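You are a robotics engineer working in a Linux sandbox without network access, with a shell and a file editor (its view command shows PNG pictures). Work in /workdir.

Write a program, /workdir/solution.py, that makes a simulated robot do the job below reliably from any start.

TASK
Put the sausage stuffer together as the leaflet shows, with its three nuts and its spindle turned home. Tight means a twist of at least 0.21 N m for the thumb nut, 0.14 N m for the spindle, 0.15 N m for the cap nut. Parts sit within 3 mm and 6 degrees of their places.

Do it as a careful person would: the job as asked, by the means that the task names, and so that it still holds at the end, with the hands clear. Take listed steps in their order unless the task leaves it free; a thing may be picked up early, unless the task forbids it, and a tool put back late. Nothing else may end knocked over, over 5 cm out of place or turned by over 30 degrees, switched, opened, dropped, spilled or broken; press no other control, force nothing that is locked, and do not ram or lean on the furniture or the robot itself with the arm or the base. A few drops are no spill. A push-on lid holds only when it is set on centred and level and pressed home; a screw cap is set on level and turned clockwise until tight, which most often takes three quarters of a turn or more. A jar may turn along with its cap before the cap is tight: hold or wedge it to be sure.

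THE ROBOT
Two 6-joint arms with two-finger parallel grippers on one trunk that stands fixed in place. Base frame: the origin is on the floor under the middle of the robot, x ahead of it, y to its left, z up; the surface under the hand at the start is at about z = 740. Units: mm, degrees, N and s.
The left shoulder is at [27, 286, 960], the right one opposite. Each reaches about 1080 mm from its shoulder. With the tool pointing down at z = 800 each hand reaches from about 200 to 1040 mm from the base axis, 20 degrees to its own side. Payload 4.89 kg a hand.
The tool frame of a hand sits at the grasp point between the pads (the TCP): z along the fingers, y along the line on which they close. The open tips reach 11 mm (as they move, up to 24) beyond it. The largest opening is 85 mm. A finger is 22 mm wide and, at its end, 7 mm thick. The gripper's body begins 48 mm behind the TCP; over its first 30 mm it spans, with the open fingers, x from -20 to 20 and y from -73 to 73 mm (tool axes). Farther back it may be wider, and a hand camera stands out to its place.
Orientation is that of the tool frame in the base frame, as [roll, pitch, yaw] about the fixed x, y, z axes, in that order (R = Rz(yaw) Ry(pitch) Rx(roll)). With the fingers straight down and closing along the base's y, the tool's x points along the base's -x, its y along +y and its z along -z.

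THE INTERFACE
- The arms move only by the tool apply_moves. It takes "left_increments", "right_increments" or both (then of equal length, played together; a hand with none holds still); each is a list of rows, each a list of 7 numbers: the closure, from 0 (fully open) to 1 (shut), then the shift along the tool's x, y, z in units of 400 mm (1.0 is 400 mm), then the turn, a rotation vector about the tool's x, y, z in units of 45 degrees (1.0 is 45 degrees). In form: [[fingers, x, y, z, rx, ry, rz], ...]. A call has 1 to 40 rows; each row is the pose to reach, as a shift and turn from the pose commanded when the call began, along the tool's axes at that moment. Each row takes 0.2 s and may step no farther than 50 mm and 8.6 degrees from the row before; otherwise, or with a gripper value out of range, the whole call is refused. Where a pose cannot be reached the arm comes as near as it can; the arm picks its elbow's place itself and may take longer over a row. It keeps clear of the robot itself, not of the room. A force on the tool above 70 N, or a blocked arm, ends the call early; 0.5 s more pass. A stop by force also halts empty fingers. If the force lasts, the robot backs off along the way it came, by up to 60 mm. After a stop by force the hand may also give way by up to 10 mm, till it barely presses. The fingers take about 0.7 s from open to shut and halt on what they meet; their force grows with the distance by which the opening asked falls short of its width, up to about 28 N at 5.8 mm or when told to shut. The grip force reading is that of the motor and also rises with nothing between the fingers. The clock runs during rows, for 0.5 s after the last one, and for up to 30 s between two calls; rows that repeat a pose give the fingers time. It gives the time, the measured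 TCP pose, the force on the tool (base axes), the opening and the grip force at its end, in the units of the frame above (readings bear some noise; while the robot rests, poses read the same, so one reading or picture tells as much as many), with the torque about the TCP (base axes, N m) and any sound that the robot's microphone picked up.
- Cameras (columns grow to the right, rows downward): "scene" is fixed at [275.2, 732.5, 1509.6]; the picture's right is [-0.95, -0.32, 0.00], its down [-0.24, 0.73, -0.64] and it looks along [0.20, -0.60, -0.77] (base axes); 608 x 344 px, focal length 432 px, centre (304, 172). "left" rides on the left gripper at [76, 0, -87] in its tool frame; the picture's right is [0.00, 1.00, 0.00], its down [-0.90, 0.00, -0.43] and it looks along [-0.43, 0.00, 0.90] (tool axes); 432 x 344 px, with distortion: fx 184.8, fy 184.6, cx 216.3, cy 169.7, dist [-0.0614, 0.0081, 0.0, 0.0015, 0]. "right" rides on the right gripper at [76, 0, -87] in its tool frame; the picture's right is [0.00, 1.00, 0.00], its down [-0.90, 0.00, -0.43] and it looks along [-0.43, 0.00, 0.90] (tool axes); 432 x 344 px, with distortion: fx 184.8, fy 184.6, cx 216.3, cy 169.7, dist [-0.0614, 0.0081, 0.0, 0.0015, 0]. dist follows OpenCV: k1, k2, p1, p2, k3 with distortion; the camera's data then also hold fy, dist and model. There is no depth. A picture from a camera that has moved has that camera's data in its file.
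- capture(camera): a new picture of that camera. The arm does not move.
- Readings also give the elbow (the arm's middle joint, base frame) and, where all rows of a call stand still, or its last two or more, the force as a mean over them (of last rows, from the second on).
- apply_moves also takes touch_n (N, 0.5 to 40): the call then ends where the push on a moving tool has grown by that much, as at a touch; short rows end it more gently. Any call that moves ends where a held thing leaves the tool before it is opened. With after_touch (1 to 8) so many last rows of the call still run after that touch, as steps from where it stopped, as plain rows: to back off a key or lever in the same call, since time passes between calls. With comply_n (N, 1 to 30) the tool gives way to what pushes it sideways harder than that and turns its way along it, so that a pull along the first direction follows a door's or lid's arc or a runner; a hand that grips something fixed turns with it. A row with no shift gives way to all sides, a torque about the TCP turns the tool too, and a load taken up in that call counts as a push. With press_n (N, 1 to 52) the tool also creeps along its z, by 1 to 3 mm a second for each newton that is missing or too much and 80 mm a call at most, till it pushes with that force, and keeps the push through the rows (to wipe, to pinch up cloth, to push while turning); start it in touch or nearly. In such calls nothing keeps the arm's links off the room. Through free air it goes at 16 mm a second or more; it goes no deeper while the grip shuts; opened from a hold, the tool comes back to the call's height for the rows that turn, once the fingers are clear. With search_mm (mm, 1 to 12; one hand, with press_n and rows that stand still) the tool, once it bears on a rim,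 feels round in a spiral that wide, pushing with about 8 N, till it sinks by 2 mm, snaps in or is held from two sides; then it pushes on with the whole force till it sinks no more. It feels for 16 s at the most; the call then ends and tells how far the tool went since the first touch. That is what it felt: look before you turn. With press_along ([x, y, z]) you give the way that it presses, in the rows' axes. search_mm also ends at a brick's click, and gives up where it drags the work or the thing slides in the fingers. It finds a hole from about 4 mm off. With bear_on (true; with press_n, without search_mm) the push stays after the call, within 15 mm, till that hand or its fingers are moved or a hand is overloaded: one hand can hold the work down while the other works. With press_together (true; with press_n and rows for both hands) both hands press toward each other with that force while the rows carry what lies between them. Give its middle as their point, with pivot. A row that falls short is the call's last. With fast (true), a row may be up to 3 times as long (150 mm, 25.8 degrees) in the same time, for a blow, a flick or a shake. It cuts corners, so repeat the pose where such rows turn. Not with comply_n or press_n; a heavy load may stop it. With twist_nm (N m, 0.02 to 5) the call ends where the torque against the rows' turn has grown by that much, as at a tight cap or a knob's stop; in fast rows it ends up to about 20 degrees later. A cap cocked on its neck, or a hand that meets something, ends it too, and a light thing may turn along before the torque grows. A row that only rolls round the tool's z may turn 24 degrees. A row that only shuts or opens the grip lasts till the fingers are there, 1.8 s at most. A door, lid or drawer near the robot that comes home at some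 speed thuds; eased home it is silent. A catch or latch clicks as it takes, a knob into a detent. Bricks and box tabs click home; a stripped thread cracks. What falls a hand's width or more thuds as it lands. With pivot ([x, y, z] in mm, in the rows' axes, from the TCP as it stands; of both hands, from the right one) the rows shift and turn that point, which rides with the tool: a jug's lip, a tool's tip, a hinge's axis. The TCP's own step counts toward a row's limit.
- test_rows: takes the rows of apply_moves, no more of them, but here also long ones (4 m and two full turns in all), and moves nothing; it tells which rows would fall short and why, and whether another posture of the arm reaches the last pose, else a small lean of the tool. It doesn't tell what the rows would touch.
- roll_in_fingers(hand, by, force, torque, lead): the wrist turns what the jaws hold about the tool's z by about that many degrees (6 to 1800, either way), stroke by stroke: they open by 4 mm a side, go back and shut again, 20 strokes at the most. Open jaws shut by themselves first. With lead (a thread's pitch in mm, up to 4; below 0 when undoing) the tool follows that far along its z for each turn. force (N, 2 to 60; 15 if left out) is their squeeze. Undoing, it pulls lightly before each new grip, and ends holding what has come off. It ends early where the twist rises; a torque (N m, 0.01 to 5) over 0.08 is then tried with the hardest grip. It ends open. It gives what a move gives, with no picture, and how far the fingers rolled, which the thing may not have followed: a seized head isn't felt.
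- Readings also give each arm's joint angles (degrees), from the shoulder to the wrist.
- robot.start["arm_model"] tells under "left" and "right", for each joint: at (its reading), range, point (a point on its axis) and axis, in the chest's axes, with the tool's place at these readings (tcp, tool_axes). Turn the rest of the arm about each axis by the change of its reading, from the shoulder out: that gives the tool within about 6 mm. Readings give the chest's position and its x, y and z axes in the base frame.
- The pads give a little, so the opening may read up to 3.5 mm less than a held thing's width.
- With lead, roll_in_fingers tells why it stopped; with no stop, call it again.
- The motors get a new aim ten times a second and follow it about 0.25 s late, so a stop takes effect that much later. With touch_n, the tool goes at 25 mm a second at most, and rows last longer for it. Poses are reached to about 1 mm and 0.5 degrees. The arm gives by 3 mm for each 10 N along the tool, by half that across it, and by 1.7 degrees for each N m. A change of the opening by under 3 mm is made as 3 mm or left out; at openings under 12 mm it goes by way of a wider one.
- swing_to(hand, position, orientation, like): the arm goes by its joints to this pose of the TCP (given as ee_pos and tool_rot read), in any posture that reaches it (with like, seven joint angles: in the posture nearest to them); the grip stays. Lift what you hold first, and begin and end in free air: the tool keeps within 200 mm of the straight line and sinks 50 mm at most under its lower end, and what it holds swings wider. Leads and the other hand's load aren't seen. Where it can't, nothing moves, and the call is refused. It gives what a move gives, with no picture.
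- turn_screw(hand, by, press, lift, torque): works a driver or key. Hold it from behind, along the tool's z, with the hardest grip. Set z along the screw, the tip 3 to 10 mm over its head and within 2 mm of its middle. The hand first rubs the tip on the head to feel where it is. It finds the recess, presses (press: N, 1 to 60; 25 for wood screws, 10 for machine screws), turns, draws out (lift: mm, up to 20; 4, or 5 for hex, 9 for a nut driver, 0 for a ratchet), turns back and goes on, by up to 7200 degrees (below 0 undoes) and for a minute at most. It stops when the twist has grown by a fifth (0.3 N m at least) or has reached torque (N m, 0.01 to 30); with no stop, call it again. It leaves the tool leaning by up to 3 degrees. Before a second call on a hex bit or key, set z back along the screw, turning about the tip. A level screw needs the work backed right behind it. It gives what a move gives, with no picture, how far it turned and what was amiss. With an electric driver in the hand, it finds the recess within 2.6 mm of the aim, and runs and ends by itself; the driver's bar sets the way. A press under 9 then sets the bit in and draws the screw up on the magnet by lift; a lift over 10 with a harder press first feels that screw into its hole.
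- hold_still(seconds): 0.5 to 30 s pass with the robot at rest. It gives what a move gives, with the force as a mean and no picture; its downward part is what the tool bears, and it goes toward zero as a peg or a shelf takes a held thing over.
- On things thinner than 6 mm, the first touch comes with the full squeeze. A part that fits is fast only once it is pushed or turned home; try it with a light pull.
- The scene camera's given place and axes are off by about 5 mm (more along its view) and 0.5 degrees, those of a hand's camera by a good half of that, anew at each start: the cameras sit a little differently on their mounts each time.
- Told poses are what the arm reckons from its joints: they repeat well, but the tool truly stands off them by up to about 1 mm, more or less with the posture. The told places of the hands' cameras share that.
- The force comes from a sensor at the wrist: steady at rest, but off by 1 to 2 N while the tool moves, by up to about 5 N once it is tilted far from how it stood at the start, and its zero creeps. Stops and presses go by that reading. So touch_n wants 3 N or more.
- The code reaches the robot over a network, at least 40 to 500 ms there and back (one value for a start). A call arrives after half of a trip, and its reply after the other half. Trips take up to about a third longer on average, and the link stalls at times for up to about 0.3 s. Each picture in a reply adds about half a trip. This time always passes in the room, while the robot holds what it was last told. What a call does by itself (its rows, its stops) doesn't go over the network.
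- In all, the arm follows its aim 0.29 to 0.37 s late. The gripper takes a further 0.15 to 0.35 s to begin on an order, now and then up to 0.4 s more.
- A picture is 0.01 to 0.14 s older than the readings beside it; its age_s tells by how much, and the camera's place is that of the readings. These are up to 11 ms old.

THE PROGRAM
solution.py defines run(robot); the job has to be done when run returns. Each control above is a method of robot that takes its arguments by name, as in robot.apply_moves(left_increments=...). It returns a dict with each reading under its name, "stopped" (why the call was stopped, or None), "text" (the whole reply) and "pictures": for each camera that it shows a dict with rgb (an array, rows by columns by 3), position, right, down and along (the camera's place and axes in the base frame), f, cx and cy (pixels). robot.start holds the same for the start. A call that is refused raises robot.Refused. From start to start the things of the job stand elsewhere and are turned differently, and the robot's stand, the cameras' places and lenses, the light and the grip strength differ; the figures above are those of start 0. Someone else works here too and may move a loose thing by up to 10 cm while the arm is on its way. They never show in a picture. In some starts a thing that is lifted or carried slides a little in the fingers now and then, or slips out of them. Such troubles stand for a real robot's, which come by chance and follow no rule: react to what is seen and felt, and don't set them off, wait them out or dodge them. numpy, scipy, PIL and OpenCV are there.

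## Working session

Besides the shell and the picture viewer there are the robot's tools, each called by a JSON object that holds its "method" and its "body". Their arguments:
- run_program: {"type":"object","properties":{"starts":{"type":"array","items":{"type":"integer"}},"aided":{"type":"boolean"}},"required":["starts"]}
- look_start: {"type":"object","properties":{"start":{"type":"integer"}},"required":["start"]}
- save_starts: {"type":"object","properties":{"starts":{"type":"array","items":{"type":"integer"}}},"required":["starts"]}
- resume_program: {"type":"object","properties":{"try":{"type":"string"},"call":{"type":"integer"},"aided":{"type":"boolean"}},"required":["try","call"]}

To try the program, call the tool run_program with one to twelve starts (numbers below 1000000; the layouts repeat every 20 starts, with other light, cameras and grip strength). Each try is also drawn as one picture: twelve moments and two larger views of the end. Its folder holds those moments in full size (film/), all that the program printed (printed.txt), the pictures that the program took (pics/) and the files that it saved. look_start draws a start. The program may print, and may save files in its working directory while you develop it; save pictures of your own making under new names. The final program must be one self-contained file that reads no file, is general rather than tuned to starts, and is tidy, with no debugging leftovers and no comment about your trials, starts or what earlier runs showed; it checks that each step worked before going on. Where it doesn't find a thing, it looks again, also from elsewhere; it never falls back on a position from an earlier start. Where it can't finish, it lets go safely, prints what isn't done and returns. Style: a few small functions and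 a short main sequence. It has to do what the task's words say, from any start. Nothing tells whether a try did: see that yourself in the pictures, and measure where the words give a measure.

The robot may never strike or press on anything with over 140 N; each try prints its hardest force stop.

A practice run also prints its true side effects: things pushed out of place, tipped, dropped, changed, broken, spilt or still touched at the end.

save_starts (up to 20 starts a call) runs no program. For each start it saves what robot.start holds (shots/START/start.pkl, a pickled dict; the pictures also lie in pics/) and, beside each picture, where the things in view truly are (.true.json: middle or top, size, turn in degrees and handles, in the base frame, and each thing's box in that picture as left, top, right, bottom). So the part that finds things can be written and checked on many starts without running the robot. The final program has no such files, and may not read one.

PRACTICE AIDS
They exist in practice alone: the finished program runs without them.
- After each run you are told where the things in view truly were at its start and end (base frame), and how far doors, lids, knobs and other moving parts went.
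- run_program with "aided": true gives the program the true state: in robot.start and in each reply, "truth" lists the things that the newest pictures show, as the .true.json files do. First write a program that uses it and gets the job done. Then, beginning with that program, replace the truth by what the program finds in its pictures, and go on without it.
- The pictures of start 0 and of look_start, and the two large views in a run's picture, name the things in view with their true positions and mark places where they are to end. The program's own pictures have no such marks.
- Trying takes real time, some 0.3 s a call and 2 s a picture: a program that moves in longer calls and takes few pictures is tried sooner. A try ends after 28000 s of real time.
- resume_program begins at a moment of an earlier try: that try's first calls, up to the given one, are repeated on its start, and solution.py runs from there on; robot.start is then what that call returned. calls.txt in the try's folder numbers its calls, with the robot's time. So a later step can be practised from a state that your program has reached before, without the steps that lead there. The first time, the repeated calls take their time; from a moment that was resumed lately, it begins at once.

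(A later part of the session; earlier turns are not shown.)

View /workdir/tmp/a.png

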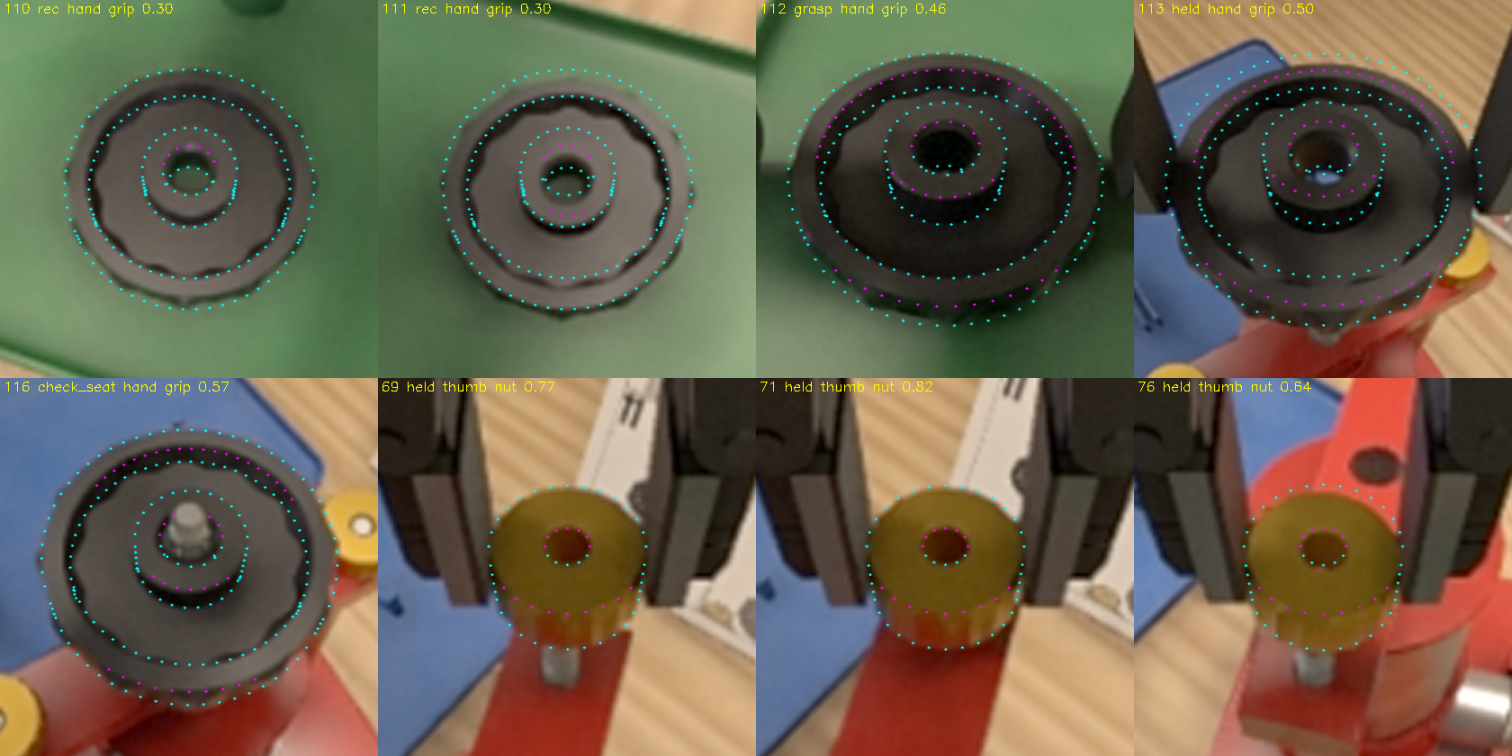

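```bash
cd /workdir && wc -l src/*.py dev/*.py && cat src/a_geom.py src/b_parts.py
```

```text
  184 src/a_geom.py
  121 src/b_parts.py
  123 src/c_vision.py
   80 src/d_spot.py
  103 src/e_arm.py
  149 src/f_bench.py
  237 src/g_steps.py
   70 dev/base0.py
   24 dev/ds.py
   71 dev/ef.py
   44 dev/harness.py
   73 dev/log.py
   37 dev/off.py
    5 dev/sv.py
   57 dev/t1.py
   33 dev/t2.py
   19 dev/t3.py
   45 dev/t4.py
   10 dev/t5.py
   39 dev/tl.py
   31 dev/vt.py
 1555 total
"""Puts the sausage stuffer together in the order of its leaflet.

Every part is a small model of boxes and cylinders. Colour tells roughly where it lies, the model's
edges are then fitted to the hand cameras' pictures, on the table, in the fingers and once in place.
Poses are 4 x 4 matrices; units are mm, degrees, N and N m.
"""
import cv2
import numpy as np
from scipy.spatial.transform import Rotation

X, Y, Z = np.eye(3)
TABLE = 740.0
TRAY = TABLE + 4


class Failed(Exception):
    """A step didn't work."""


# ---------------------------------------------------------------- geometry

def unit(v):
    return v / (np.linalg.norm(v, axis=-1, keepdims=True) + 1e-12)


def heading(degrees):
    return np.array([np.cos(np.radians(degrees)), np.sin(np.radians(degrees)), 0.0])


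def azimuth(v):
    return np.degrees(np.arctan2(v[1], v[0]))


def shift(*v):
    pose = np.eye(4)
    pose[:3, 3] = np.hstack(v)
    return pose


def turn(vector):
    pose = np.eye(4)
    pose[:3, :3] = cv2.Rodrigues(np.radians(np.asarray(vector, float)))[0]
    return pose


def turn_of(pose):
    return Rotation.from_matrix(pose[:3, :3]).as_rotvec(degrees=True)


def place_of(pose):
    return pose[:3, 3].copy()


def inverse(pose):
    return np.linalg.inv(pose)


def carry(pose, points):
    return points @ pose[:3, :3].T + pose[:3, 3]


def swing(a, b):
    """The shortest turn that takes direction a to direction b, as a rotation vector."""
    axis = np.cross(a, b)
    return unit(axis) * np.degrees(np.arctan2(np.linalg.norm(axis), a @ b))


def downward(place, yaw, lean=(0, 0, 0)):
    """The tool pose with the fingers down and the camera on the side `yaw`, then leant."""
    return shift(place) @ turn(lean) @ turn(Z * (yaw + 180)) @ turn(Y * 180)


class Solid:
    """A box, or a cylinder along its own z with a bore and a taper."""

    def __init__(self, pose, half, bore=None, taper=0.0):
        self.pose, self.half, self.bore, self.taper = pose, np.array(half, float), bore, taper

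    def moved(self, pose):
        return Solid(pose @ self.pose, self.half, self.bore, self.taper)

    def distance(self, points):
        q = carry(inverse(self.pose), points)
        d = np.abs(q) - self.half
        if self.bore is not None:
            r = np.hypot(q[..., 0], q[..., 1])
            d = np.stack([np.maximum(r - self.half[0], self.bore - r if self.bore else -99), d[..., 2]], -1)
        return np.linalg.norm(np.maximum(d, 0), axis=-1) + np.minimum(d.max(-1), 0)

    def skin(self, spacing=5.5):
        """Points all over the solid's surface."""
        steps = [np.linspace(-half, half, int(2 * half / spacing) + 2) for half in self.half]
        points = carry(self.pose, np.stack(np.meshgrid(*steps), -1).reshape(-1, 3))
        depth = -self.distance(points)
        return points[(depth > -0.5) & (depth < (0.5 if self.bore is None else spacing))]

    def hides(self, points, eye):
        """Whether the solid stands between each point and the eye."""
        back = inverse(self.pose)
        p = carry(back, points)
        d = carry(back, eye) - p + 1e-9
        half = self.half - min(0.4 + abs(self.taper), self.half.min() / 2)
        ends = np.sort([(-half - p) / d, (half - p) / d], axis=0)
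        first, last = np.maximum(ends[0].max(1), 0), np.minimum(ends[1].min(1), 1)
        if self.bore is None:
            return first < last
        p, d = p[:, :2], d[:, :2]
        middle = -(p * d).sum(1) / (d * d).sum(1)
        span = np.sqrt(np.maximum(middle ** 2 - ((p * p).sum(1) - half[0] ** 2) / (d * d).sum(1), 0))
        first, last = np.maximum(first, middle - span), np.minimum(last, middle + span)
        widest = np.maximum(*(np.linalg.norm(p + d * t[:, None], axis=1) for t in (first, last)))
        return (first < last) & (widest > self.bore + 0.4)

    def edges(self, eye):
        """Rows of point, direction and 1 for an outline or 0 for a crease, as seen from the eye."""
        eye = carry(inverse(self.pose), eye)
        rows = np.vstack(self._box_edges(eye) if self.bore is None else self._round_edges(eye))
        return np.column_stack([carry(self.pose, rows[:, :3]), rows[:, 3:6] @ self.pose[:3, :3].T, rows[:, 6]])

    @staticmethod
    def _line(a, b, outline):
        count = int(np.clip(np.linalg.norm(b - a) / 3, 2, 24))
        t = (np.arange(count)[:, None] + 0.7) / (count + 0.4)
        return np.column_stack([a + (b - a) * t, np.tile([*unit(b - a), outline], (count, 1))])

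    def _box_edges(self, eye):
        lines = []
        for i, j, k in ((0, 1, 2), (1, 2, 0), (2, 0, 1)):
            for s, t in ((1, 1), (1, -1), (-1, 1), (-1, -1)):
                a, b = np.zeros((2, 3))
                a[[i, j, k]], b[[i, j, k]] = self.half[[i, j, k]] * [[-1, s, t], [1, s, t]]
                faces = int(s * eye[j] > self.half[j]) + int(t * eye[k] > self.half[k])
                if faces:
                    lines.append(self._line(a, b, faces == 1))
        return lines or [np.zeros((0, 7))]

    def _round_edges(self, eye):
        radius, _, height = self.half
        lines = []
        for end in (-1, 1):
            for r, outward in ((radius + end * self.taper, 1), (self.bore, -1))[:1 + (self.bore > 0)]:
                angle = np.linspace(0, 2 * np.pi, int(np.clip(2 * r, 12, 60)), endpoint=False)
                c, s, zero = np.cos(angle), np.sin(angle), 0 * angle
                wall, face = outward * (c * eye[0] + s * eye[1] - r) > 0, end * eye[2] > height
                lines.append(np.column_stack([r * c, r * s, zero + end * height, -s, c, zero, wall != face])[wall | face])
        away = np.hypot(eye[0], eye[1])
        for side in (-1, 1) if away > radius + 1 else ():
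            out = heading(azimuth(eye) + side * np.degrees(np.arccos(radius / away)))
            lines.append(self._line(out * (radius - self.taper) - Z * height, out * (radius + self.taper) + Z * height, 1))
        return lines


def box(x0, x1, y0, y1, z0, z1):
    return Solid(shift((x0 + x1) / 2, (y0 + y1) / 2, (z0 + z1) / 2), np.abs([x1 - x0, y1 - y0, z1 - z0]) / 2)


def cylinder(z0, z1, radius, bore=0.0, taper=0.0, x=0.0):
    return Solid(shift(x, 0, (z0 + z1) / 2), (radius, radius, (z1 - z0) / 2), bore, taper)


def moved(solids, pose):
    return [solid.moved(pose) for solid in solids]


def middle_of(solids):
    return np.average([place_of(solid.pose) for solid in solids], axis=0, weights=[solid.half.prod() for solid in solids])


def skin_of(solids):
    return np.vstack([solid.skin() for solid in solids])


def gaps(points, solids, within=30):
    """The least distance from the points to each of the solids that are near."""
    low, high = points.min(0), points.max(0)
    near = [solid for solid in solids if solid.distance((low + high) / 2) < np.linalg.norm(high - low) / 2 + within]
    return np.array([within] + [solid.distance(points).min() for solid in near])


def apart(a, b):
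    """How far two poses' origins are from each other, and the angle between their z axes."""
    return np.linalg.norm(place_of(a) - place_of(b)), np.linalg.norm(swing(a[:3, 2], b[:3, 2]))


# ---------------------------------------------------------------- the parts
# The stand's frame: origin on the table under the barrel, x toward a rod, the outlet along -y.
# Each part's frame: z along the way it is put on, origin at the end that goes first.

ROD = 66.0
OUTLET = shift(0, -68, 32) @ turn(X * 90)
TRAY_SOLIDS = [box(-160, 160, -140, 140, 0, 4)] + [
    solid for s in (-1, 1) for solid in (box(s * 156, s * 160, -140, 140, 0, 14), box(-160, 160, s * 136, s * 140, 0, 14))]
SHAPES = {
    "stand": [box(-89.7, 89.7, -94.7, 59.7, 3, 11), cylinder(11, 52, 46), cylinder(52, 62.5, 46, 40.8),
              cylinder(51, 52, 11.5), cylinder(-23, 0, 17.1, 11.8).moved(OUTLET)]
    + [solid for s in (-1, 1) for solid in (
        cylinder(11, 158, 6.5, x=s * ROD), cylinder(158, 186, 3.7, x=s * ROD),
        box(s * 20, s * 32, -73.6, -66, 11, 41), box(s * 20, s * 32, -87, -79.3, 11, 41))],
    "tube": [cylinder(0.5, 25.7, 10.3), cylinder(25.7, 29, 16), cylinder(29, 105.7, 8.86, taper=-0.75), cylinder(106.4, 106.5, 5.8)],
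    "clip": [box(-25.5, 25.5, -2.5, 2.5, 30, 58), box(-25.5, -11, -2.5, 2.5, 0, 30), box(11, 25.5, -2.5, 2.5, 0, 30)],
    "ring": [cylinder(0, 5, 39.8, 29.8)],
    "barrel": [cylinder(0, 85, 39.8, 37.3), cylinder(1, 55, 37.4)],
    "piston": [cylinder(0, 14, 36.5), cylinder(14, 38, 9.8)],
    "cover": [cylinder(0, 6, 36.5, 12), cylinder(6, 10, 42.8, 12), cylinder(10, 21.5, 19.6, 12)],
    "yoke": [box(-82, 82, -15, 15, 0, 16), cylinder(15.9, 16, 7.4)] + [cylinder(15.9, 16, 4.4, x=s * ROD) for s in (-1, 1)],
    "thumb nut": [cylinder(0, 13, 14.3, 4.1)],
    "spindle": [cylinder(0, 58, 6.4), cylinder(58, 72, 13.5), cylinder(72, 87, 5.8), cylinder(87, 98, 3.7)],
    "hand grip": [cylinder(0, 11, 36.3, 30), cylinder(0, 5, 30.1, 13.4), cylinder(0, 16, 13.5, 7.6)],
    "cap nut": [cylinder(0, 17, 12.9)],
    "blue tray": TRAY_SOLIDS + [box(-92, -78, -95, -35, 4, 18), box(-108, -104, 10, 110, 4, 12), box(-66, -62, 10, 110, 4, 12),
                                box(20, 26, -79, -49, 4, 25), box(92, 98, -79, -49, 4, 25)],
    "green tray": TRAY_SOLIDS + [cylinder(4, 24, 12, 8.5).moved(shift(0, -5, 0))],
}


def lying(height, middle):
    return shift(0, 0, height) @ turn(Y * 90) @ shift(0, 0, -middle)


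def is_lying(pose):
    return abs(pose[2, 2]) < 0.5


# Hue, saturation and brightness: the usual value of each and how far it strays.
COLOURS = {
    "red": (5, 7, 0.8, 0.25, 0.6, 0.6), "orange": (18.5, 5, 0.73, 0.13, 0.75, 0.4), "yellow": (44, 8, 0.78, 0.2, 0.7, 0.5),
    "white": (35, 999, 0.15, 0.14, 0.9, 0.35), "black": (30, 999, 0.17, 0.15, 0.25, 0.2), "steel": (35, 60, 0.15, 0.15, 0.5, 0.4),
    "meat": (11, 7, 0.5, 0.15, 0.4, 0.2), "blue": (225, 30, 0.45, 0.3, 0.5, 0.5), "green": (110, 35, 0.4, 0.28, 0.45, 0.5),
    "wood": (31, 9, 0.53, 0.16, 0.55, 0.45),
}

# Each thing's colour, and the ways it may rest: pose over the table, height of its clearest outline,
# and the turn about the vertical after which it looks the same.
ON_TRAY = shift(0, 0, 4)
LOOKS = {
    "stand": ("red", [(np.eye(4), 10.5, 360)]),
    "blue tray": ("blue", [(np.eye(4), 12, 180)]),
    "green tray": ("green", [(np.eye(4), 12, 180)]),
    "barrel": ("meat", [(ON_TRAY, 88, 0)]),
    "ring": ("orange", [(shift(0, 0, 12), 16.5, 0)]),
    "piston": ("white", [(ON_TRAY, 17, 0)]),
    "cover": ("red", [(ON_TRAY, 13, 0)]),
    "yoke": ("red", [(shift(0, 0, 3), 17, 180)]),
    "hand grip": ("black", [(ON_TRAY, 14, 0)]),
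    "tube": ("white", [(lying(20, 53), 20, 360)]),
    "clip": ("yellow", [(ON_TRAY, 61, 180)]),
    "thumb nut": ("yellow", [(ON_TRAY, 16, 0)]),
    "cap nut": ("yellow", [(ON_TRAY, 20, 0)]),
    "spindle": ("steel", [(lying(17, 49), 17, 360), (ON_TRAY, 75, 0)]),
}


# The leaflet's steps: the part, its seat in the stand's frame, and how deep it goes in before it is turned.
STEPS = [
    ("tube", OUTLET @ shift(0, 0, -25.5), 25.5), ("clip", shift(0, -76.45, 14), 27), ("ring", shift(0, 0, 52), 10.5),
    ("barrel", shift(0, 0, 57), 5.5), ("piston", shift(0, 0, 112), 30), ("cover", shift(0, 0, 136), 6),
    ("yoke", shift(0, 0, 158), 28), ("thumb nut", shift(ROD, 0, 174), 4.5), ("thumb nut", shift(-ROD, 0, 174), 4.5),
    ("spindle", shift(0, 0, 150.6), 12), ("hand grip", shift(0, 0, 223), 26), ("cap nut", shift(0, 0, 239), 2.5),
]
# Pitch, and a twist with a margin over the one asked for. Each thread takes six turns.
THREADS = {"thumb nut": (1.25, 0.3), "spindle": (2.0, 0.22), "cap nut": (1.25, 0.21)}
THREAD_TURNS = 6

# The width between the pads, and places for the finger tips in the part's frame, the best first.
END_GRIPS = {
    "clip": (5, [(0, 0, 42)]), "ring": (10.5, [(0, 34.8, 1.2), (0, -34.8, 1.2)]),
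    "barrel": (79.5, [(0, 0, 55), (0, 0, 66)]), "piston": (22, [(0, 0, 20)]), "cover": (39.7, [(0, 0, 12)]),
    "yoke": (30, [(x, 0, z) for z in (3, 7, 11) for x in (0, -22, 22)]), "thumb nut": (29.8, [(0, 0, 3), (0, 0, 7)]),
    "spindle": (27.7, [(0, 0, 59)]), "hand grip": (75, [(0, 0, 2), (0, 0, 5)]), "cap nut": (26.6, [(0, 0, 4), (0, 0, 8)]),
}
SIDE_GRIPS = {
    "tube": (18, [(depth, 0, z) for depth in (8, 5) for z in (62, 68, 76, 84)]),
    "spindle": (13, [(depth, 0, z) for depth in (7, 4) for z in (32, 40, 24, 16)]),
}


def tip_reach(opening):
    """How far the finger tips stand beyond the TCP."""
    return 11 + 57.15 * (np.sqrt(1 - (opening / 114.3 - 0.0924) ** 2) - 0.759)


def hand_solids(opening):
    """Fingers, knuckles, body and, last, the camera, in the tool's frame."""
    tip, pad = tip_reach(opening), opening / 2
    return [solid for s in (-1, 1) for solid in (
        box(-11, 11, s * pad, s * (pad + 7), tip - 11, tip), box(-11, 11, s * pad, s * (pad + 13), tip - 38, tip - 11),
        box(-17, 17, s * (pad + 1.5), s * (pad + 31), -48, tip - 40))] + [
        box(-20, 20, -45 - pad * 0.66, 45 + pad * 0.66, -96, -48), cylinder(-240, -96, 40),
        box(-54, -30, -16, 16, -116, -80), box(38, 98, -20, 20, -125, -80)]


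def grips(name, from_side):
    """The part's width and the tool's poses for holding it, in its frame."""
    width, places = (SIDE_GRIPS if from_side else END_GRIPS)[name]
    ways = [turn(Y * -90) @ turn(Z * yaw) for yaw in (180, 0)] if from_side else [np.eye(4)]
    return width, [shift(place) @ way @ downward(Z * tip_reach(width), 0) for way in ways for place in places]


def stances(name, pose, grip):
    """The tool's poses for a grip on a part at `pose`, wherever the part looks the same."""
    if is_lying(grip):
        return [min((pose @ turn(Z * spin) @ grip for spin in np.arange(0, 360, 0.5)), key=lambda tool: tool[2, 2])]
    return [pose @ turn(Z * spin) @ grip for spin in range(0, 360, 180 if name in ("clip", "yoke") else 15)]
```

```bash
cd /workdir && cat src/c_vision.py src/d_spot.py
```

```text
# ---------------------------------------------------------------- fitting models to pictures

CAMERA = shift(76, 0, -86.6) @ turn(Z * 90) @ turn(X * -25.5)


class View:
    """A hand camera's picture, with the tool's pose and opening when it was taken."""

    def __init__(self, picture, mount, tool, opening):
        self.rgb, self.mount, self.tool = picture["rgb"], mount, tool
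        self.hand = moved(hand_solids(opening)[:-2], tool)
        self.focal = np.array([picture["f"], picture["fy"]])
        self.centre = np.array([picture["cx"], picture["cy"]]) - 0.5
        self.lens = picture["dist"]
        self.smooth = cv2.GaussianBlur(np.sqrt(self.rgb.astype(np.float32) / 255), (0, 0), 0.6)
        self.free = self.free_pixels()

    def camera(self, mount=None):
        mount = self.mount if mount is None else mount
        return self.tool @ CAMERA @ shift(mount[:3]) @ turn(mount[3:])

    def free_pixels(self):
        """A mask of the picture that is 0 on the hand and at the border."""
        free = np.zeros(self.rgb.shape[:2], np.float32)
        free[1:-1, 1:-1] = 1
        for solid in self.hand[:-1]:
            corners = carry(solid.pose, solid.half * (np.indices((2, 2, 2)).reshape(3, -1).T * 2 - 1))
            cv2.fillConvexPoly(free, cv2.convexHull(self.pixels(corners).astype(np.int32)), 0)
        return cv2.blur(cv2.erode(free, np.ones((11, 11))), (5, 5))

    def pixels(self, points, mount=None):
        q = carry(inverse(self.camera(mount)), points)
        x, y = np.clip(np.moveaxis(q[..., :2] / np.maximum(q[..., 2:], 1), -1, 0), -2.5, 2.5)
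        k1, k2, p1, p2, k3 = self.lens
        r2 = x * x + y * y
        gain = 1 + r2 * (k1 + r2 * (k2 + r2 * k3))
        bent = [x * gain + 2 * p1 * x * y + p2 * (r2 + 2 * x * x), y * gain + p1 * (r2 + 2 * y * y) + 2 * p2 * x * y]
        return np.stack(bent, -1) * self.focal + self.centre

    def shows(self, points, solids=()):
        """Whether each point is in the picture and not behind the hand or one of the solids."""
        pixels = self.pixels(points)
        seen = ((pixels > 4) & (pixels < np.array(self.rgb.shape[1::-1]) - 5)).all(-1)
        for solid in [*solids, *self.hand]:
            seen[seen] = ~solid.hides(points[seen], place_of(self.camera()))
        return seen

    def sample(self, image, pixels):
        pixels = pixels.astype(np.float32)
        return cv2.remap(image, pixels[..., 0], pixels[..., 1], cv2.INTER_LINEAR, borderMode=cv2.BORDER_REPLICATE)


def visible_edges(view, solids, others):
    """Points on the solids' visible edges, the edges' directions in the picture, and weights."""
    rows = np.vstack([solid.edges(place_of(view.camera())) for solid in solids])
    rows = rows[view.shows(rows[:, :3], [*solids, *others])]
    if not len(rows):
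        return [], [], []
    pixels = view.pixels(rows[:, :3])
    along = unit(view.pixels(rows[:, :3] + rows[:, 3:6] * 0.2) - pixels)
    outline = rows[:, 6] > 0
    apart = pixels[:, None] - pixels[outline]
    across = np.abs(apart[..., 0] * along[:, None, 1] - apart[..., 1] * along[:, None, 0])
    crowded = ((across < 2.5) & (np.linalg.norm(apart, axis=-1) < 5) & (np.abs(along @ along[outline].T) > 0.9)).any(1)
    keep = outline | ~crowded
    return rows[keep, :3], along[keep], np.where(outline, 1.0, 0.3)[keep]


def nearest_edges(view, pixels, along, reach):
    """The strongest colour edge within `reach` pixels across each model edge: place, normal, clearness."""
    normal = along[:, ::-1] * [-1, 1]
    steps = np.arange(-reach - 1, reach + 1.01, 0.25)
    lines = pixels[:, None] + normal[:, None] * steps[:, None]
    profile = sum(view.sample(view.smooth, lines + k * along[:, None]) for k in (-1, 0, 1)) / 3
    slope = np.linalg.norm(profile[:, 4:] - profile[:, :-4], axis=2)
    before, here, after, steps = slope[:, :-2], slope[:, 1:-1], slope[:, 2:], steps[3:-3]
    peaks = here * (here >= before) * (here > after) * np.exp(-0.5 * (steps / reach) ** 2)
    best = np.arange(len(pixels)), peaks.argmax(1)
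    fine = (before[best] - after[best]) / (before[best] - 2 * here[best] + after[best] - 1e-9) / 8
    offset = steps[best[1]] + np.clip(fine, -0.25, 0.25)
    return pixels + normal * offset[:, None], normal, np.clip((peaks[best] - 0.015) / 0.04, 0, 1)


def fit(solids, pose, views, spread, others=(), reaches=(5, 3, 2, 1.5), axes=np.eye(4), mount_spread=1e-3):
    """Moves the solids from `pose` till their edges lie on those in the views.

    `spread` is how far they may shift along and turn about `axes`. With a `mount_spread` the camera's
    seat on the hand is corrected too. Gives the pose and the share of the edges that were met.
    """
    pivot = shift(carry(pose, middle_of(solids)) - place_of(axes)) @ axes
    stiffness = 0.5 / np.hstack([spread, np.ones(6) * mount_spread]) ** 2
    change = np.zeros(12)

    def posed(x):
        return pivot @ shift(x[:3]) @ turn(x[3:6]) @ inverse(pivot) @ pose

    def misses(x):
        return np.hstack([((view.pixels(carry(posed(x), points), view.mount + x[6:] - change[6:]) - found) * normal).sum(1)
                          for view, points, found, normal in matches])

    for reach in reaches:
        matches, weights, clear = [], [], []
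        for view in views:
            points, along, weight = visible_edges(view, moved(solids, posed(change)), others)
            if len(points):
                found, normal, clearness = nearest_edges(view, view.pixels(points), along, reach)
                matches.append((view, carry(inverse(posed(change)), points), found, normal))
                weights, clear = np.hstack([weights, weight]), np.hstack([clear, clearness])
        if len(weights) < 12:
            return pose, 0.0
        miss, step = misses(change), np.zeros(12)
        slopes = np.column_stack([(misses(change + 0.01 * axis) - miss) / 0.01 if k < 1e5 else 0 * miss
                                  for axis, k in zip(np.eye(12), stiffness)])
        for width in (1.0, 0.7, 0.5, 0.4, 0.4, 0.4):
            trust = weights * clear / (1 + ((miss + slopes @ step) / (width * reach)) ** 2) ** 2
            step = -np.linalg.solve(slopes.T @ (slopes * trust[:, None]) + np.diag(stiffness),
                                    slopes.T @ (trust * miss) + stiffness * change)
        change = change + step
        views[0].mount += step[6:]
    met = clear * np.exp(-0.5 * ((miss + slopes @ step) / 0.7) ** 2)
    return posed(change), float(weights @ met / weights.sum())


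# ---------------------------------------------------------------- finding things on the table

def likeness(rgb, *colours):
    """How much each pixel looks like one of the colours, from 0 to 1."""
    usual, stray = np.reshape([COLOURS[colour] for colour in colours], (-1, 1, 1, 3, 2)).transpose(4, 0, 1, 2, 3)
    off = cv2.cvtColor(cv2.GaussianBlur(rgb.astype(np.float32) / 255, (0, 0), 0.6), cv2.COLOR_RGB2HSV) - usual
    off[..., 0] = (off[..., 0] + 180) % 360 - 180
    return (1 / (1 + np.square(np.square(off / stray)))).prod(-1).max(0).astype(np.float32)


def edge_field(image):
    """The edges of a picture as vectors at twice their angle, so that light or dark doesn't count."""
    image = cv2.GaussianBlur(image, (0, 0), 0.8)
    gx, gy = (np.atleast_3d(cv2.Sobel(image, cv2.CV_32F, *order)) / 8 for order in ((1, 0), (0, 1)))
    field = np.dstack([(gx * gx - gy * gy).sum(2), 2 * (gx * gy).sum(2)])
    return field / (np.linalg.norm(field, axis=2, keepdims=True) + 0.02 ** 2)


def plane(xs, ys, z):
    return np.dstack([*np.meshgrid(xs, ys), np.full((len(ys), len(xs)), z)])


def from_above(views, grid, colour):
    """The views laid together on a level grid: maps of the edges, the colour, and the bare table or tray."""
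    maps, weights = 0, 1e-9
    for view in views:
        pixels = view.pixels(grid)
        weight = view.sample(view.free, pixels) * (300 / np.linalg.norm(grid - place_of(view.camera()), axis=-1)) ** 4
        tints = np.dstack([likeness(view.rgb, colour), likeness(view.rgb, "wood", "blue", "green")])
        layers = np.dstack([edge_field(view.sample(view.smooth, pixels)), view.sample(tints, pixels)])
        maps, weights = maps + layers * weight[..., None], weights + weight[..., None]
    return cv2.split((maps / weights).astype(np.float32))


def match(maps, shadow):
    """How well a thing's shadow agrees with the maps, for each place in them."""
    edges = edge_field(shadow * 0.08)
    around = cv2.dilate(shadow, np.ones((7, 7))) - shadow
    outline = sum(cv2.filter2D(maps[k], -1, edges[..., k]) for k in (0, 1)) / np.linalg.norm(edges, axis=2).sum()
    colour = cv2.filter2D(maps[2], -1, shadow / shadow.sum() - 0.7 * around / around.sum())
    bare = cv2.filter2D(maps[3], -1, around / around.sum())
    return (np.maximum(colour, 0) + 0.1) * (np.maximum(outline, 0) + 0.15) * np.minimum(bare * 2.5, 1)


def spot(name, views, area, count):
    """Rough poses of a thing by its colour and its outline from above, each with its score."""
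    colour, rests = LOOKS[name]
    found = []
    for rest, level, period in rests:
        solids = moved(SHAPES[name], rest)
        radius = max(np.linalg.norm(solid.pose[:2, 3]) + solid.half.max() * 1.2 for solid in solids)
        cell = max(radius / 28, 1.4)
        half = int(radius / cell) + 5
        steps = np.arange(-half, half + 1) * cell
        depth = np.min([solid.distance(plane(steps, steps, z)) for solid in solids for z in np.arange(level, 0, -3)], 0)
        shadow = np.clip(0.5 - np.where(depth < 0, -cell, depth) / cell, 0, 1).astype(np.float32)
        grid = plane(*(np.arange(low, high, cell) for low, high in area.T), TABLE + level)
        maps, yaws = from_above(views, grid, colour), np.arange(-90, max(period, 5) - 90, 5.0)
        scores = np.array([match(maps, cv2.warpAffine(shadow, cv2.getRotationMatrix2D((half, half), -yaw, 1), shadow.shape)) for yaw in yaws])
        for _ in range(count):
            k, row, column = np.unravel_index(scores.argmax(), scores.shape)
            found.append((float(scores.max()), shift(grid[row, column, :2], TABLE) @ turn(Z * yaws[k]) @ rest))
            alike = np.cos(np.radians(yaws - yaws[k]) * 360 / max(period, 5)) > -0.5
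            scores[alike[:, None, None] & (np.linalg.norm(grid - grid[row, column], axis=-1) < radius * 0.7)] = 0
    return sorted(found, key=lambda entry: -entry[0])[:count]


def recognise(name, views, area, others=(), count=3, rise=4):
    """The thing's likely poses within the area, fitted to the views, each with how sure it is, the surest first."""
    found = []
    for score, rough in spot(name, views, area, count):
        tilt = 6 if is_lying(rough) else 1e-3
        for pitch in (-7, 0, 7) if is_lying(rough) else (0,):
            middle = shift(middle_of(SHAPES[name]))
            start = rough @ middle @ turn(Y * pitch) @ inverse(middle)
            pose, quality = fit(SHAPES[name], start, views, [6, 6, max(rise, tilt * 0.7), tilt, tilt, 5], others)
            found.append((quality * score, pose))
    return sorted(found, key=lambda entry: -entry[0])
```

```bash
cd /workdir && cat src/e_arm.py src/f_bench.py
```

```text
# ---------------------------------------------------------------- moving an arm

class Arm:
    """One arm, moved to poses in the base frame, and the part that it holds."""

    def __init__(self, robot, side):
        self.robot, self.side, self.sign = robot, side, 1 if side == "left" else -1
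        self.mount, self.stand = np.zeros(6), None
        self.closure, self.part, self.held, self.width = 0.0, None, None, None
        self.read(robot.start)

    def read(self, reply):
        self.pose = shift(reply[self.side + "_ee_pos"])
        self.pose[:3, :3] = Rotation.from_euler("xyz", reply[self.side + "_tool_rot"], degrees=True).as_matrix()
        self.aim = self.pose
        self.opening, self.force = reply[self.side + "_width"], np.array(reply[self.side + "_contact_force"])
        return reply

    def wrist(self, pose):
        """The pose's lean, its yaw, and the wrist's angle for it, which is 0 with the camera toward the arm."""
        lean = swing(-Z, pose[:3, 2])
        out = pose[:2, 3] - [60, 420 * self.sign]
        middle = azimuth(out) + self.sign * np.degrees(np.arcsin(133 / max(np.linalg.norm(out), 140))) + 180
        angle = (azimuth((turn(-lean) @ pose)[:3, 0]) - middle + 180) % 360 - 180
        return lean, middle + angle, angle

    def over(self, place, angle=0):
        """The pose with the fingers down at a place and the wrist at that angle."""
        _, yaw, now = self.wrist(downward(place, 0))
        return downward(place, yaw - now + angle)

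    def path(self, goal):
        """Poses on a straight line to the goal that keep the wrist within its range."""
        (lean0, yaw0, _), (lean1, yaw1, _) = self.wrist(self.aim), self.wrist(goal)
        start, way = place_of(self.aim), place_of(goal) - place_of(self.aim)
        count = int(max(np.linalg.norm(way) / 40, (abs(yaw1 - yaw0) + np.linalg.norm(lean1 - lean0)) / 8)) + 1
        return [downward(start + way * t, yaw0 + (yaw1 - yaw0) * t, lean0 + (lean1 - lean0) * t)
                for t in np.arange(1, count + 1) / count]

    def play(self, poses, **options):
        """Runs through the poses; tells whether nothing stopped the arm."""
        steps = [inverse(self.aim) @ pose for pose in poses]
        rows = [[self.closure, *map(float, place_of(step) / 400), *map(float, turn_of(step) / 45)] for step in steps]
        reply = self.read(self.robot.apply_moves(**{self.side + "_increments": rows}, **options))
        if self.part and self.opening < self.width - 3:
            part, self.part = self.part, None
            raise Failed(f"the {part} slipped out of the fingers")
        return not reply["stopped"]

    def move(self, goal, rest=0, **options):
        """Goes straight to the goal; tells whether it got there without a touch."""
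        poses = self.path(goal)
        while poses:
            batch, poses = poses[:18], poses[18:]
            if not self.play(batch + ([] if poses else batch[-1:] * rest), **options):
                if options:
                    return False
                raise Failed(f"the {self.side} arm was stopped on its way")
            if apart(self.pose, batch[-1])[0] > 12:
                raise Failed(f"the {self.side} arm doesn't reach its aim")
            if poses or not rest:
                self.aim = batch[-1]
        return True

    def slide(self, way, **options):
        return self.move(shift(way) @ self.aim, **options)

    def approach(self, goal):
        """Goes slowly to a goal near other things, and corrects what is left."""
        if not self.move(goal, touch_n=7):
            raise Failed(f"something is in the {self.side} hand's way")
        for _ in range(3):
            self.move(goal, rest=2)
            left = inverse(goal) @ self.pose
            if max(np.linalg.norm(place_of(left)), np.linalg.norm(turn_of(left))) < 0.35:
                break

    def press(self, way, force, poses=None, **options):
        """Pushes along a direction of the base frame."""
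        self.play(poses or [self.aim] * 3, press_n=force, press_along=(way @ self.aim[:3, :3]).tolist(), **options)

    def fingers(self, opening):
        self.closure = float(np.clip(1 - opening / 85, 0, 1))
        self.play([self.aim] * 2)

    def let_go(self, play=7):
        self.part = None
        self.fingers(self.opening + 2 * play)

    def roll(self, degrees, pitch, torque):
        """Screws on what is between the jaws; gives how far the fingers rolled and why they stopped."""
        reply = self.read(self.robot.roll_in_fingers(hand=self.side, by=degrees, lead=pitch, torque=torque))
        self.closure = float(np.clip(1 - self.opening / 85, 0, 1))
        return reply["fingers rolled"], reply["stopped"]

    def load(self):
        """The held part's solids, in the tool's frame."""
        return moved(SHAPES[self.part], self.held) if self.part else []

    def look(self):
        return View(self.robot.capture(camera=self.side)["pictures"][self.side], self.mount, self.pose, self.opening)


# ---------------------------------------------------------------- what is on the table

WORK_AREA = np.array([[140.0, -560.0], [900.0, 780.0]])
OVER_LOOSE_THINGS = TABLE + 120
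LEVEL = [4, 4, 1e-3, 1e-3, 1e-3, 4]


class Bench:
    """The arms, the loose things as they were last seen, and the stand with what is built on it."""

    def __init__(self, robot):
        self.arms = Arm(robot, "left"), Arm(robot, "right")
        self.wanted = [name for name, _, _ in STEPS]
        self.built = list(SHAPES["stand"])
        self.loose, self.misses, self.surveys, self.taken_from = [], [], 0, None

    def other(self, arm):
        return self.arms[arm is self.arms[0]]

    def stuffer(self, arm):
        return moved(self.built, arm.stand)

    def obstacles(self, arm):
        table = box(0, 1200, -900, 900, 0, TABLE)
        return [table, *self.stuffer(arm), *(solid for name, pose in self.loose for solid in moved(SHAPES[name], pose))]

    def safe_height(self, arm):
        """The TCP's height at which the hand and its load pass over everything."""
        top = TABLE + skin_of(self.built)[:, 2].max()
        return top + 25 + skin_of(hand_solids(arm.opening)[:1] + arm.load())[:, 2].max()

    def rise(self, arm):
        if arm.aim[2, 3] < self.safe_height(arm):
            arm.slide(Z * (self.safe_height(arm) - arm.aim[2, 3]))

    def travel(self, arm, goal):
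        """Goes to the place over the goal at a safe height."""
        self.rise(arm)
        arm.move(shift(Z * max(self.safe_height(arm) - goal[2, 3], 0)) @ goal, rest=3)

    def park(self, arm):
        place = np.array([400, 100 + 480 * arm.sign, TABLE + 330])
        if np.linalg.norm(place_of(arm.pose) - place) > 10:
            self.travel(arm, arm.over(place))

    def descend(self, arm, goal):
        """Goes to the goal, but no lower than over the loose things; by way of a safe height unless it is near."""
        goal = shift(Z * max(OVER_LOOSE_THINGS - goal[2, 3], 0)) @ goal
        hand, things = skin_of(hand_solids(arm.opening) + arm.load()), self.stuffer(arm)
        if apart(arm.aim, goal)[0] > 60 or min(gaps(carry(pose, hand), things).min() for pose in arm.path(goal)) < 12:
            self.travel(arm, goal)
            if gaps(carry(goal, hand), things).min() < 12:
                return
            if gaps(carry(goal, hand), things, 120).min() < 120 and not arm.move(goal, touch_n=7):
                raise Failed(f"something is in the {arm.side} hand's way")
        arm.move(goal, rest=3)

    def view(self, arm, place, angle):
        """A picture from a place, or from as little above it as the stand allows."""
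        hand, goal = skin_of(hand_solids(arm.opening) + arm.load()), arm.over(place, angle)
        while gaps(carry(goal, hand), self.stuffer(arm)).min() < 12:
            goal = shift(Z * 15) @ goal
        self.descend(arm, goal)
        return arm.look()

    def overview(self, arm):
        """Four pictures of the arm's side of the table, from other places each time."""
        self.park(self.other(arm))
        dx, dy, yaw = ((0, 0, 180), (-50, -50, 155), (50, 50, 205))[self.surveys % 3]
        views = []
        for x, y in ((420, 360), (560, 360), (560, 140), (420, 140)):
            self.travel(arm, downward([x + dx, 140 + y * arm.sign + dy, TABLE + 290], yaw))
            views.append(arm.look())
        return views

    def measure_stand(self, arm, views):
        """Finds the stand in the views, then takes its place and the camera's seat from straight above it."""
        guesses = [fit(self.built, pose, views, LEVEL) for _, pose in spot("stand", views, WORK_AREA, 3)]
        arm.stand = max(guesses, key=lambda guess: guess[1])[0]
        place = place_of(arm.stand) * [1, 1, 0] + Z * (self.safe_height(arm) + 10)
        views = [self.view(arm, place, angle) for angle in (-100, 0, 100)]
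        arm.stand, quality = fit(self.built, arm.stand, views, LEVEL, reaches=(7, 5, 4, 3, 2, 1.5, 1.5), mount_spread=[4, 4, 6, 0.5, 0.5, 0.5])
        if quality < 0.3:
            arm.stand = None
            raise Failed("the stand wasn't found")

    def stand_in_place(self, arm, view):
        """Whether the view shows the stand where it was measured."""
        pose, quality = fit(self.built, arm.stand, [view], LEVEL, moved(arm.load(), view.tool))
        return quality > 0.25 and apart(pose, arm.stand)[0] < 6 and np.linalg.norm(turn_of(inverse(arm.stand) @ pose)) < 2.5

    def survey(self):
        """Looks over the whole table with both hands and notes the stand, the trays and the parts still wanted."""
        views = []
        for arm in self.arms[::-1]:
            arm.fingers(85)
            own = self.overview(arm)
            if arm.stand is None or not self.stand_in_place(arm, own[-1]):
                self.measure_stand(arm, own)
            views += own
        self.surveys += 1
        self.loose, taken = [], self.stuffer(self.arms[0])
        for name in LOOKS:
            count = 1 if "tray" in name else self.wanted.count(name)
            guesses = recognise(name, views, WORK_AREA, count=4, rise=1e-3) if count else []
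            for sure, pose in sorted(guesses, key=lambda guess: -guess[0] * self.doubt(name, guess[1])):
                solids = moved(SHAPES[name], pose)
                if count and sure * self.doubt(name, pose) > 0.03 and gaps(middle_of(solids)[None], taken).min() > 6:
                    count -= 1
                    self.loose.append((name, pose @ turn(Z * 180 * ("tray" in name and pose[0, 0] < 0))))
                    taken = taken + solids * ("tray" not in name)

    def doubt(self, name, pose):
        """A factor that is 0 far from the stand and the trays, and halves each time a closer look found nothing there."""
        homes = SHAPES["stand"][0].moved(self.arms[0].stand), *(TRAY_SOLIDS[0].moved(at) for tray, at in self.loose if "tray" in tray)
        near = "tray" in name or gaps(middle_of(moved(SHAPES[name], pose))[None], homes, 200).min() < 130
        return near * 0.5 ** sum(missed == name and apart(pose, place)[0] < 30 for missed, place in self.misses)

    def close_views(self, arm, name, pose):
        """Two pictures of a part from opposite sides, across it if it is long."""
        middle = middle_of(moved(SHAPES[name], pose))
        place = np.array([*middle[:2], max(OVER_LOOSE_THINGS, middle[2] + 100)])
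        across = arm.wrist(downward(place, azimuth(pose[:3, 2]) + 90))[2] if is_lying(pose) else 90
        angles = np.clip([across % 180, across % 180 - 180], -150, 150)
        return [self.view(arm, place, angle) for angle in sorted(angles, key=lambda a: abs(a - arm.wrist(arm.aim)[2]))]

    def locate(self, name):
        """The exact pose of a loose part, and the arm on its side."""
        if name not in dict(self.loose):
            raise Failed(f"the {name} wasn't found")
        _, guess = self.loose.pop([found for found, _ in self.loose].index(name))
        for _ in range(3):
            middle = middle_of(moved(SHAPES[name], guess))
            arm = self.arms[int(middle[1] < self.arms[0].stand[1, 3])]
            self.park(self.other(arm))
            arm.fingers(85)
            views = self.close_views(arm, name, guess)
            found = [(sure, np.linalg.norm(middle_of(moved(SHAPES[name], pose)) - middle), pose)
                     for sure, pose in recognise(name, views, middle[:2] + [[-170], [170]], self.stuffer(arm))]
            sure, off, pose = max(found, key=lambda entry: entry[0] / (1 + entry[1] / 250))
            if sure < 0.1:
                break
            if off < 20 and abs(pose[:3, 2] @ guess[:3, 2]) > 0.85:
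                return arm, pose
            guess = pose
        self.misses.append((name, guess))
        raise Failed(f"the {name} isn't where it was seen")
```

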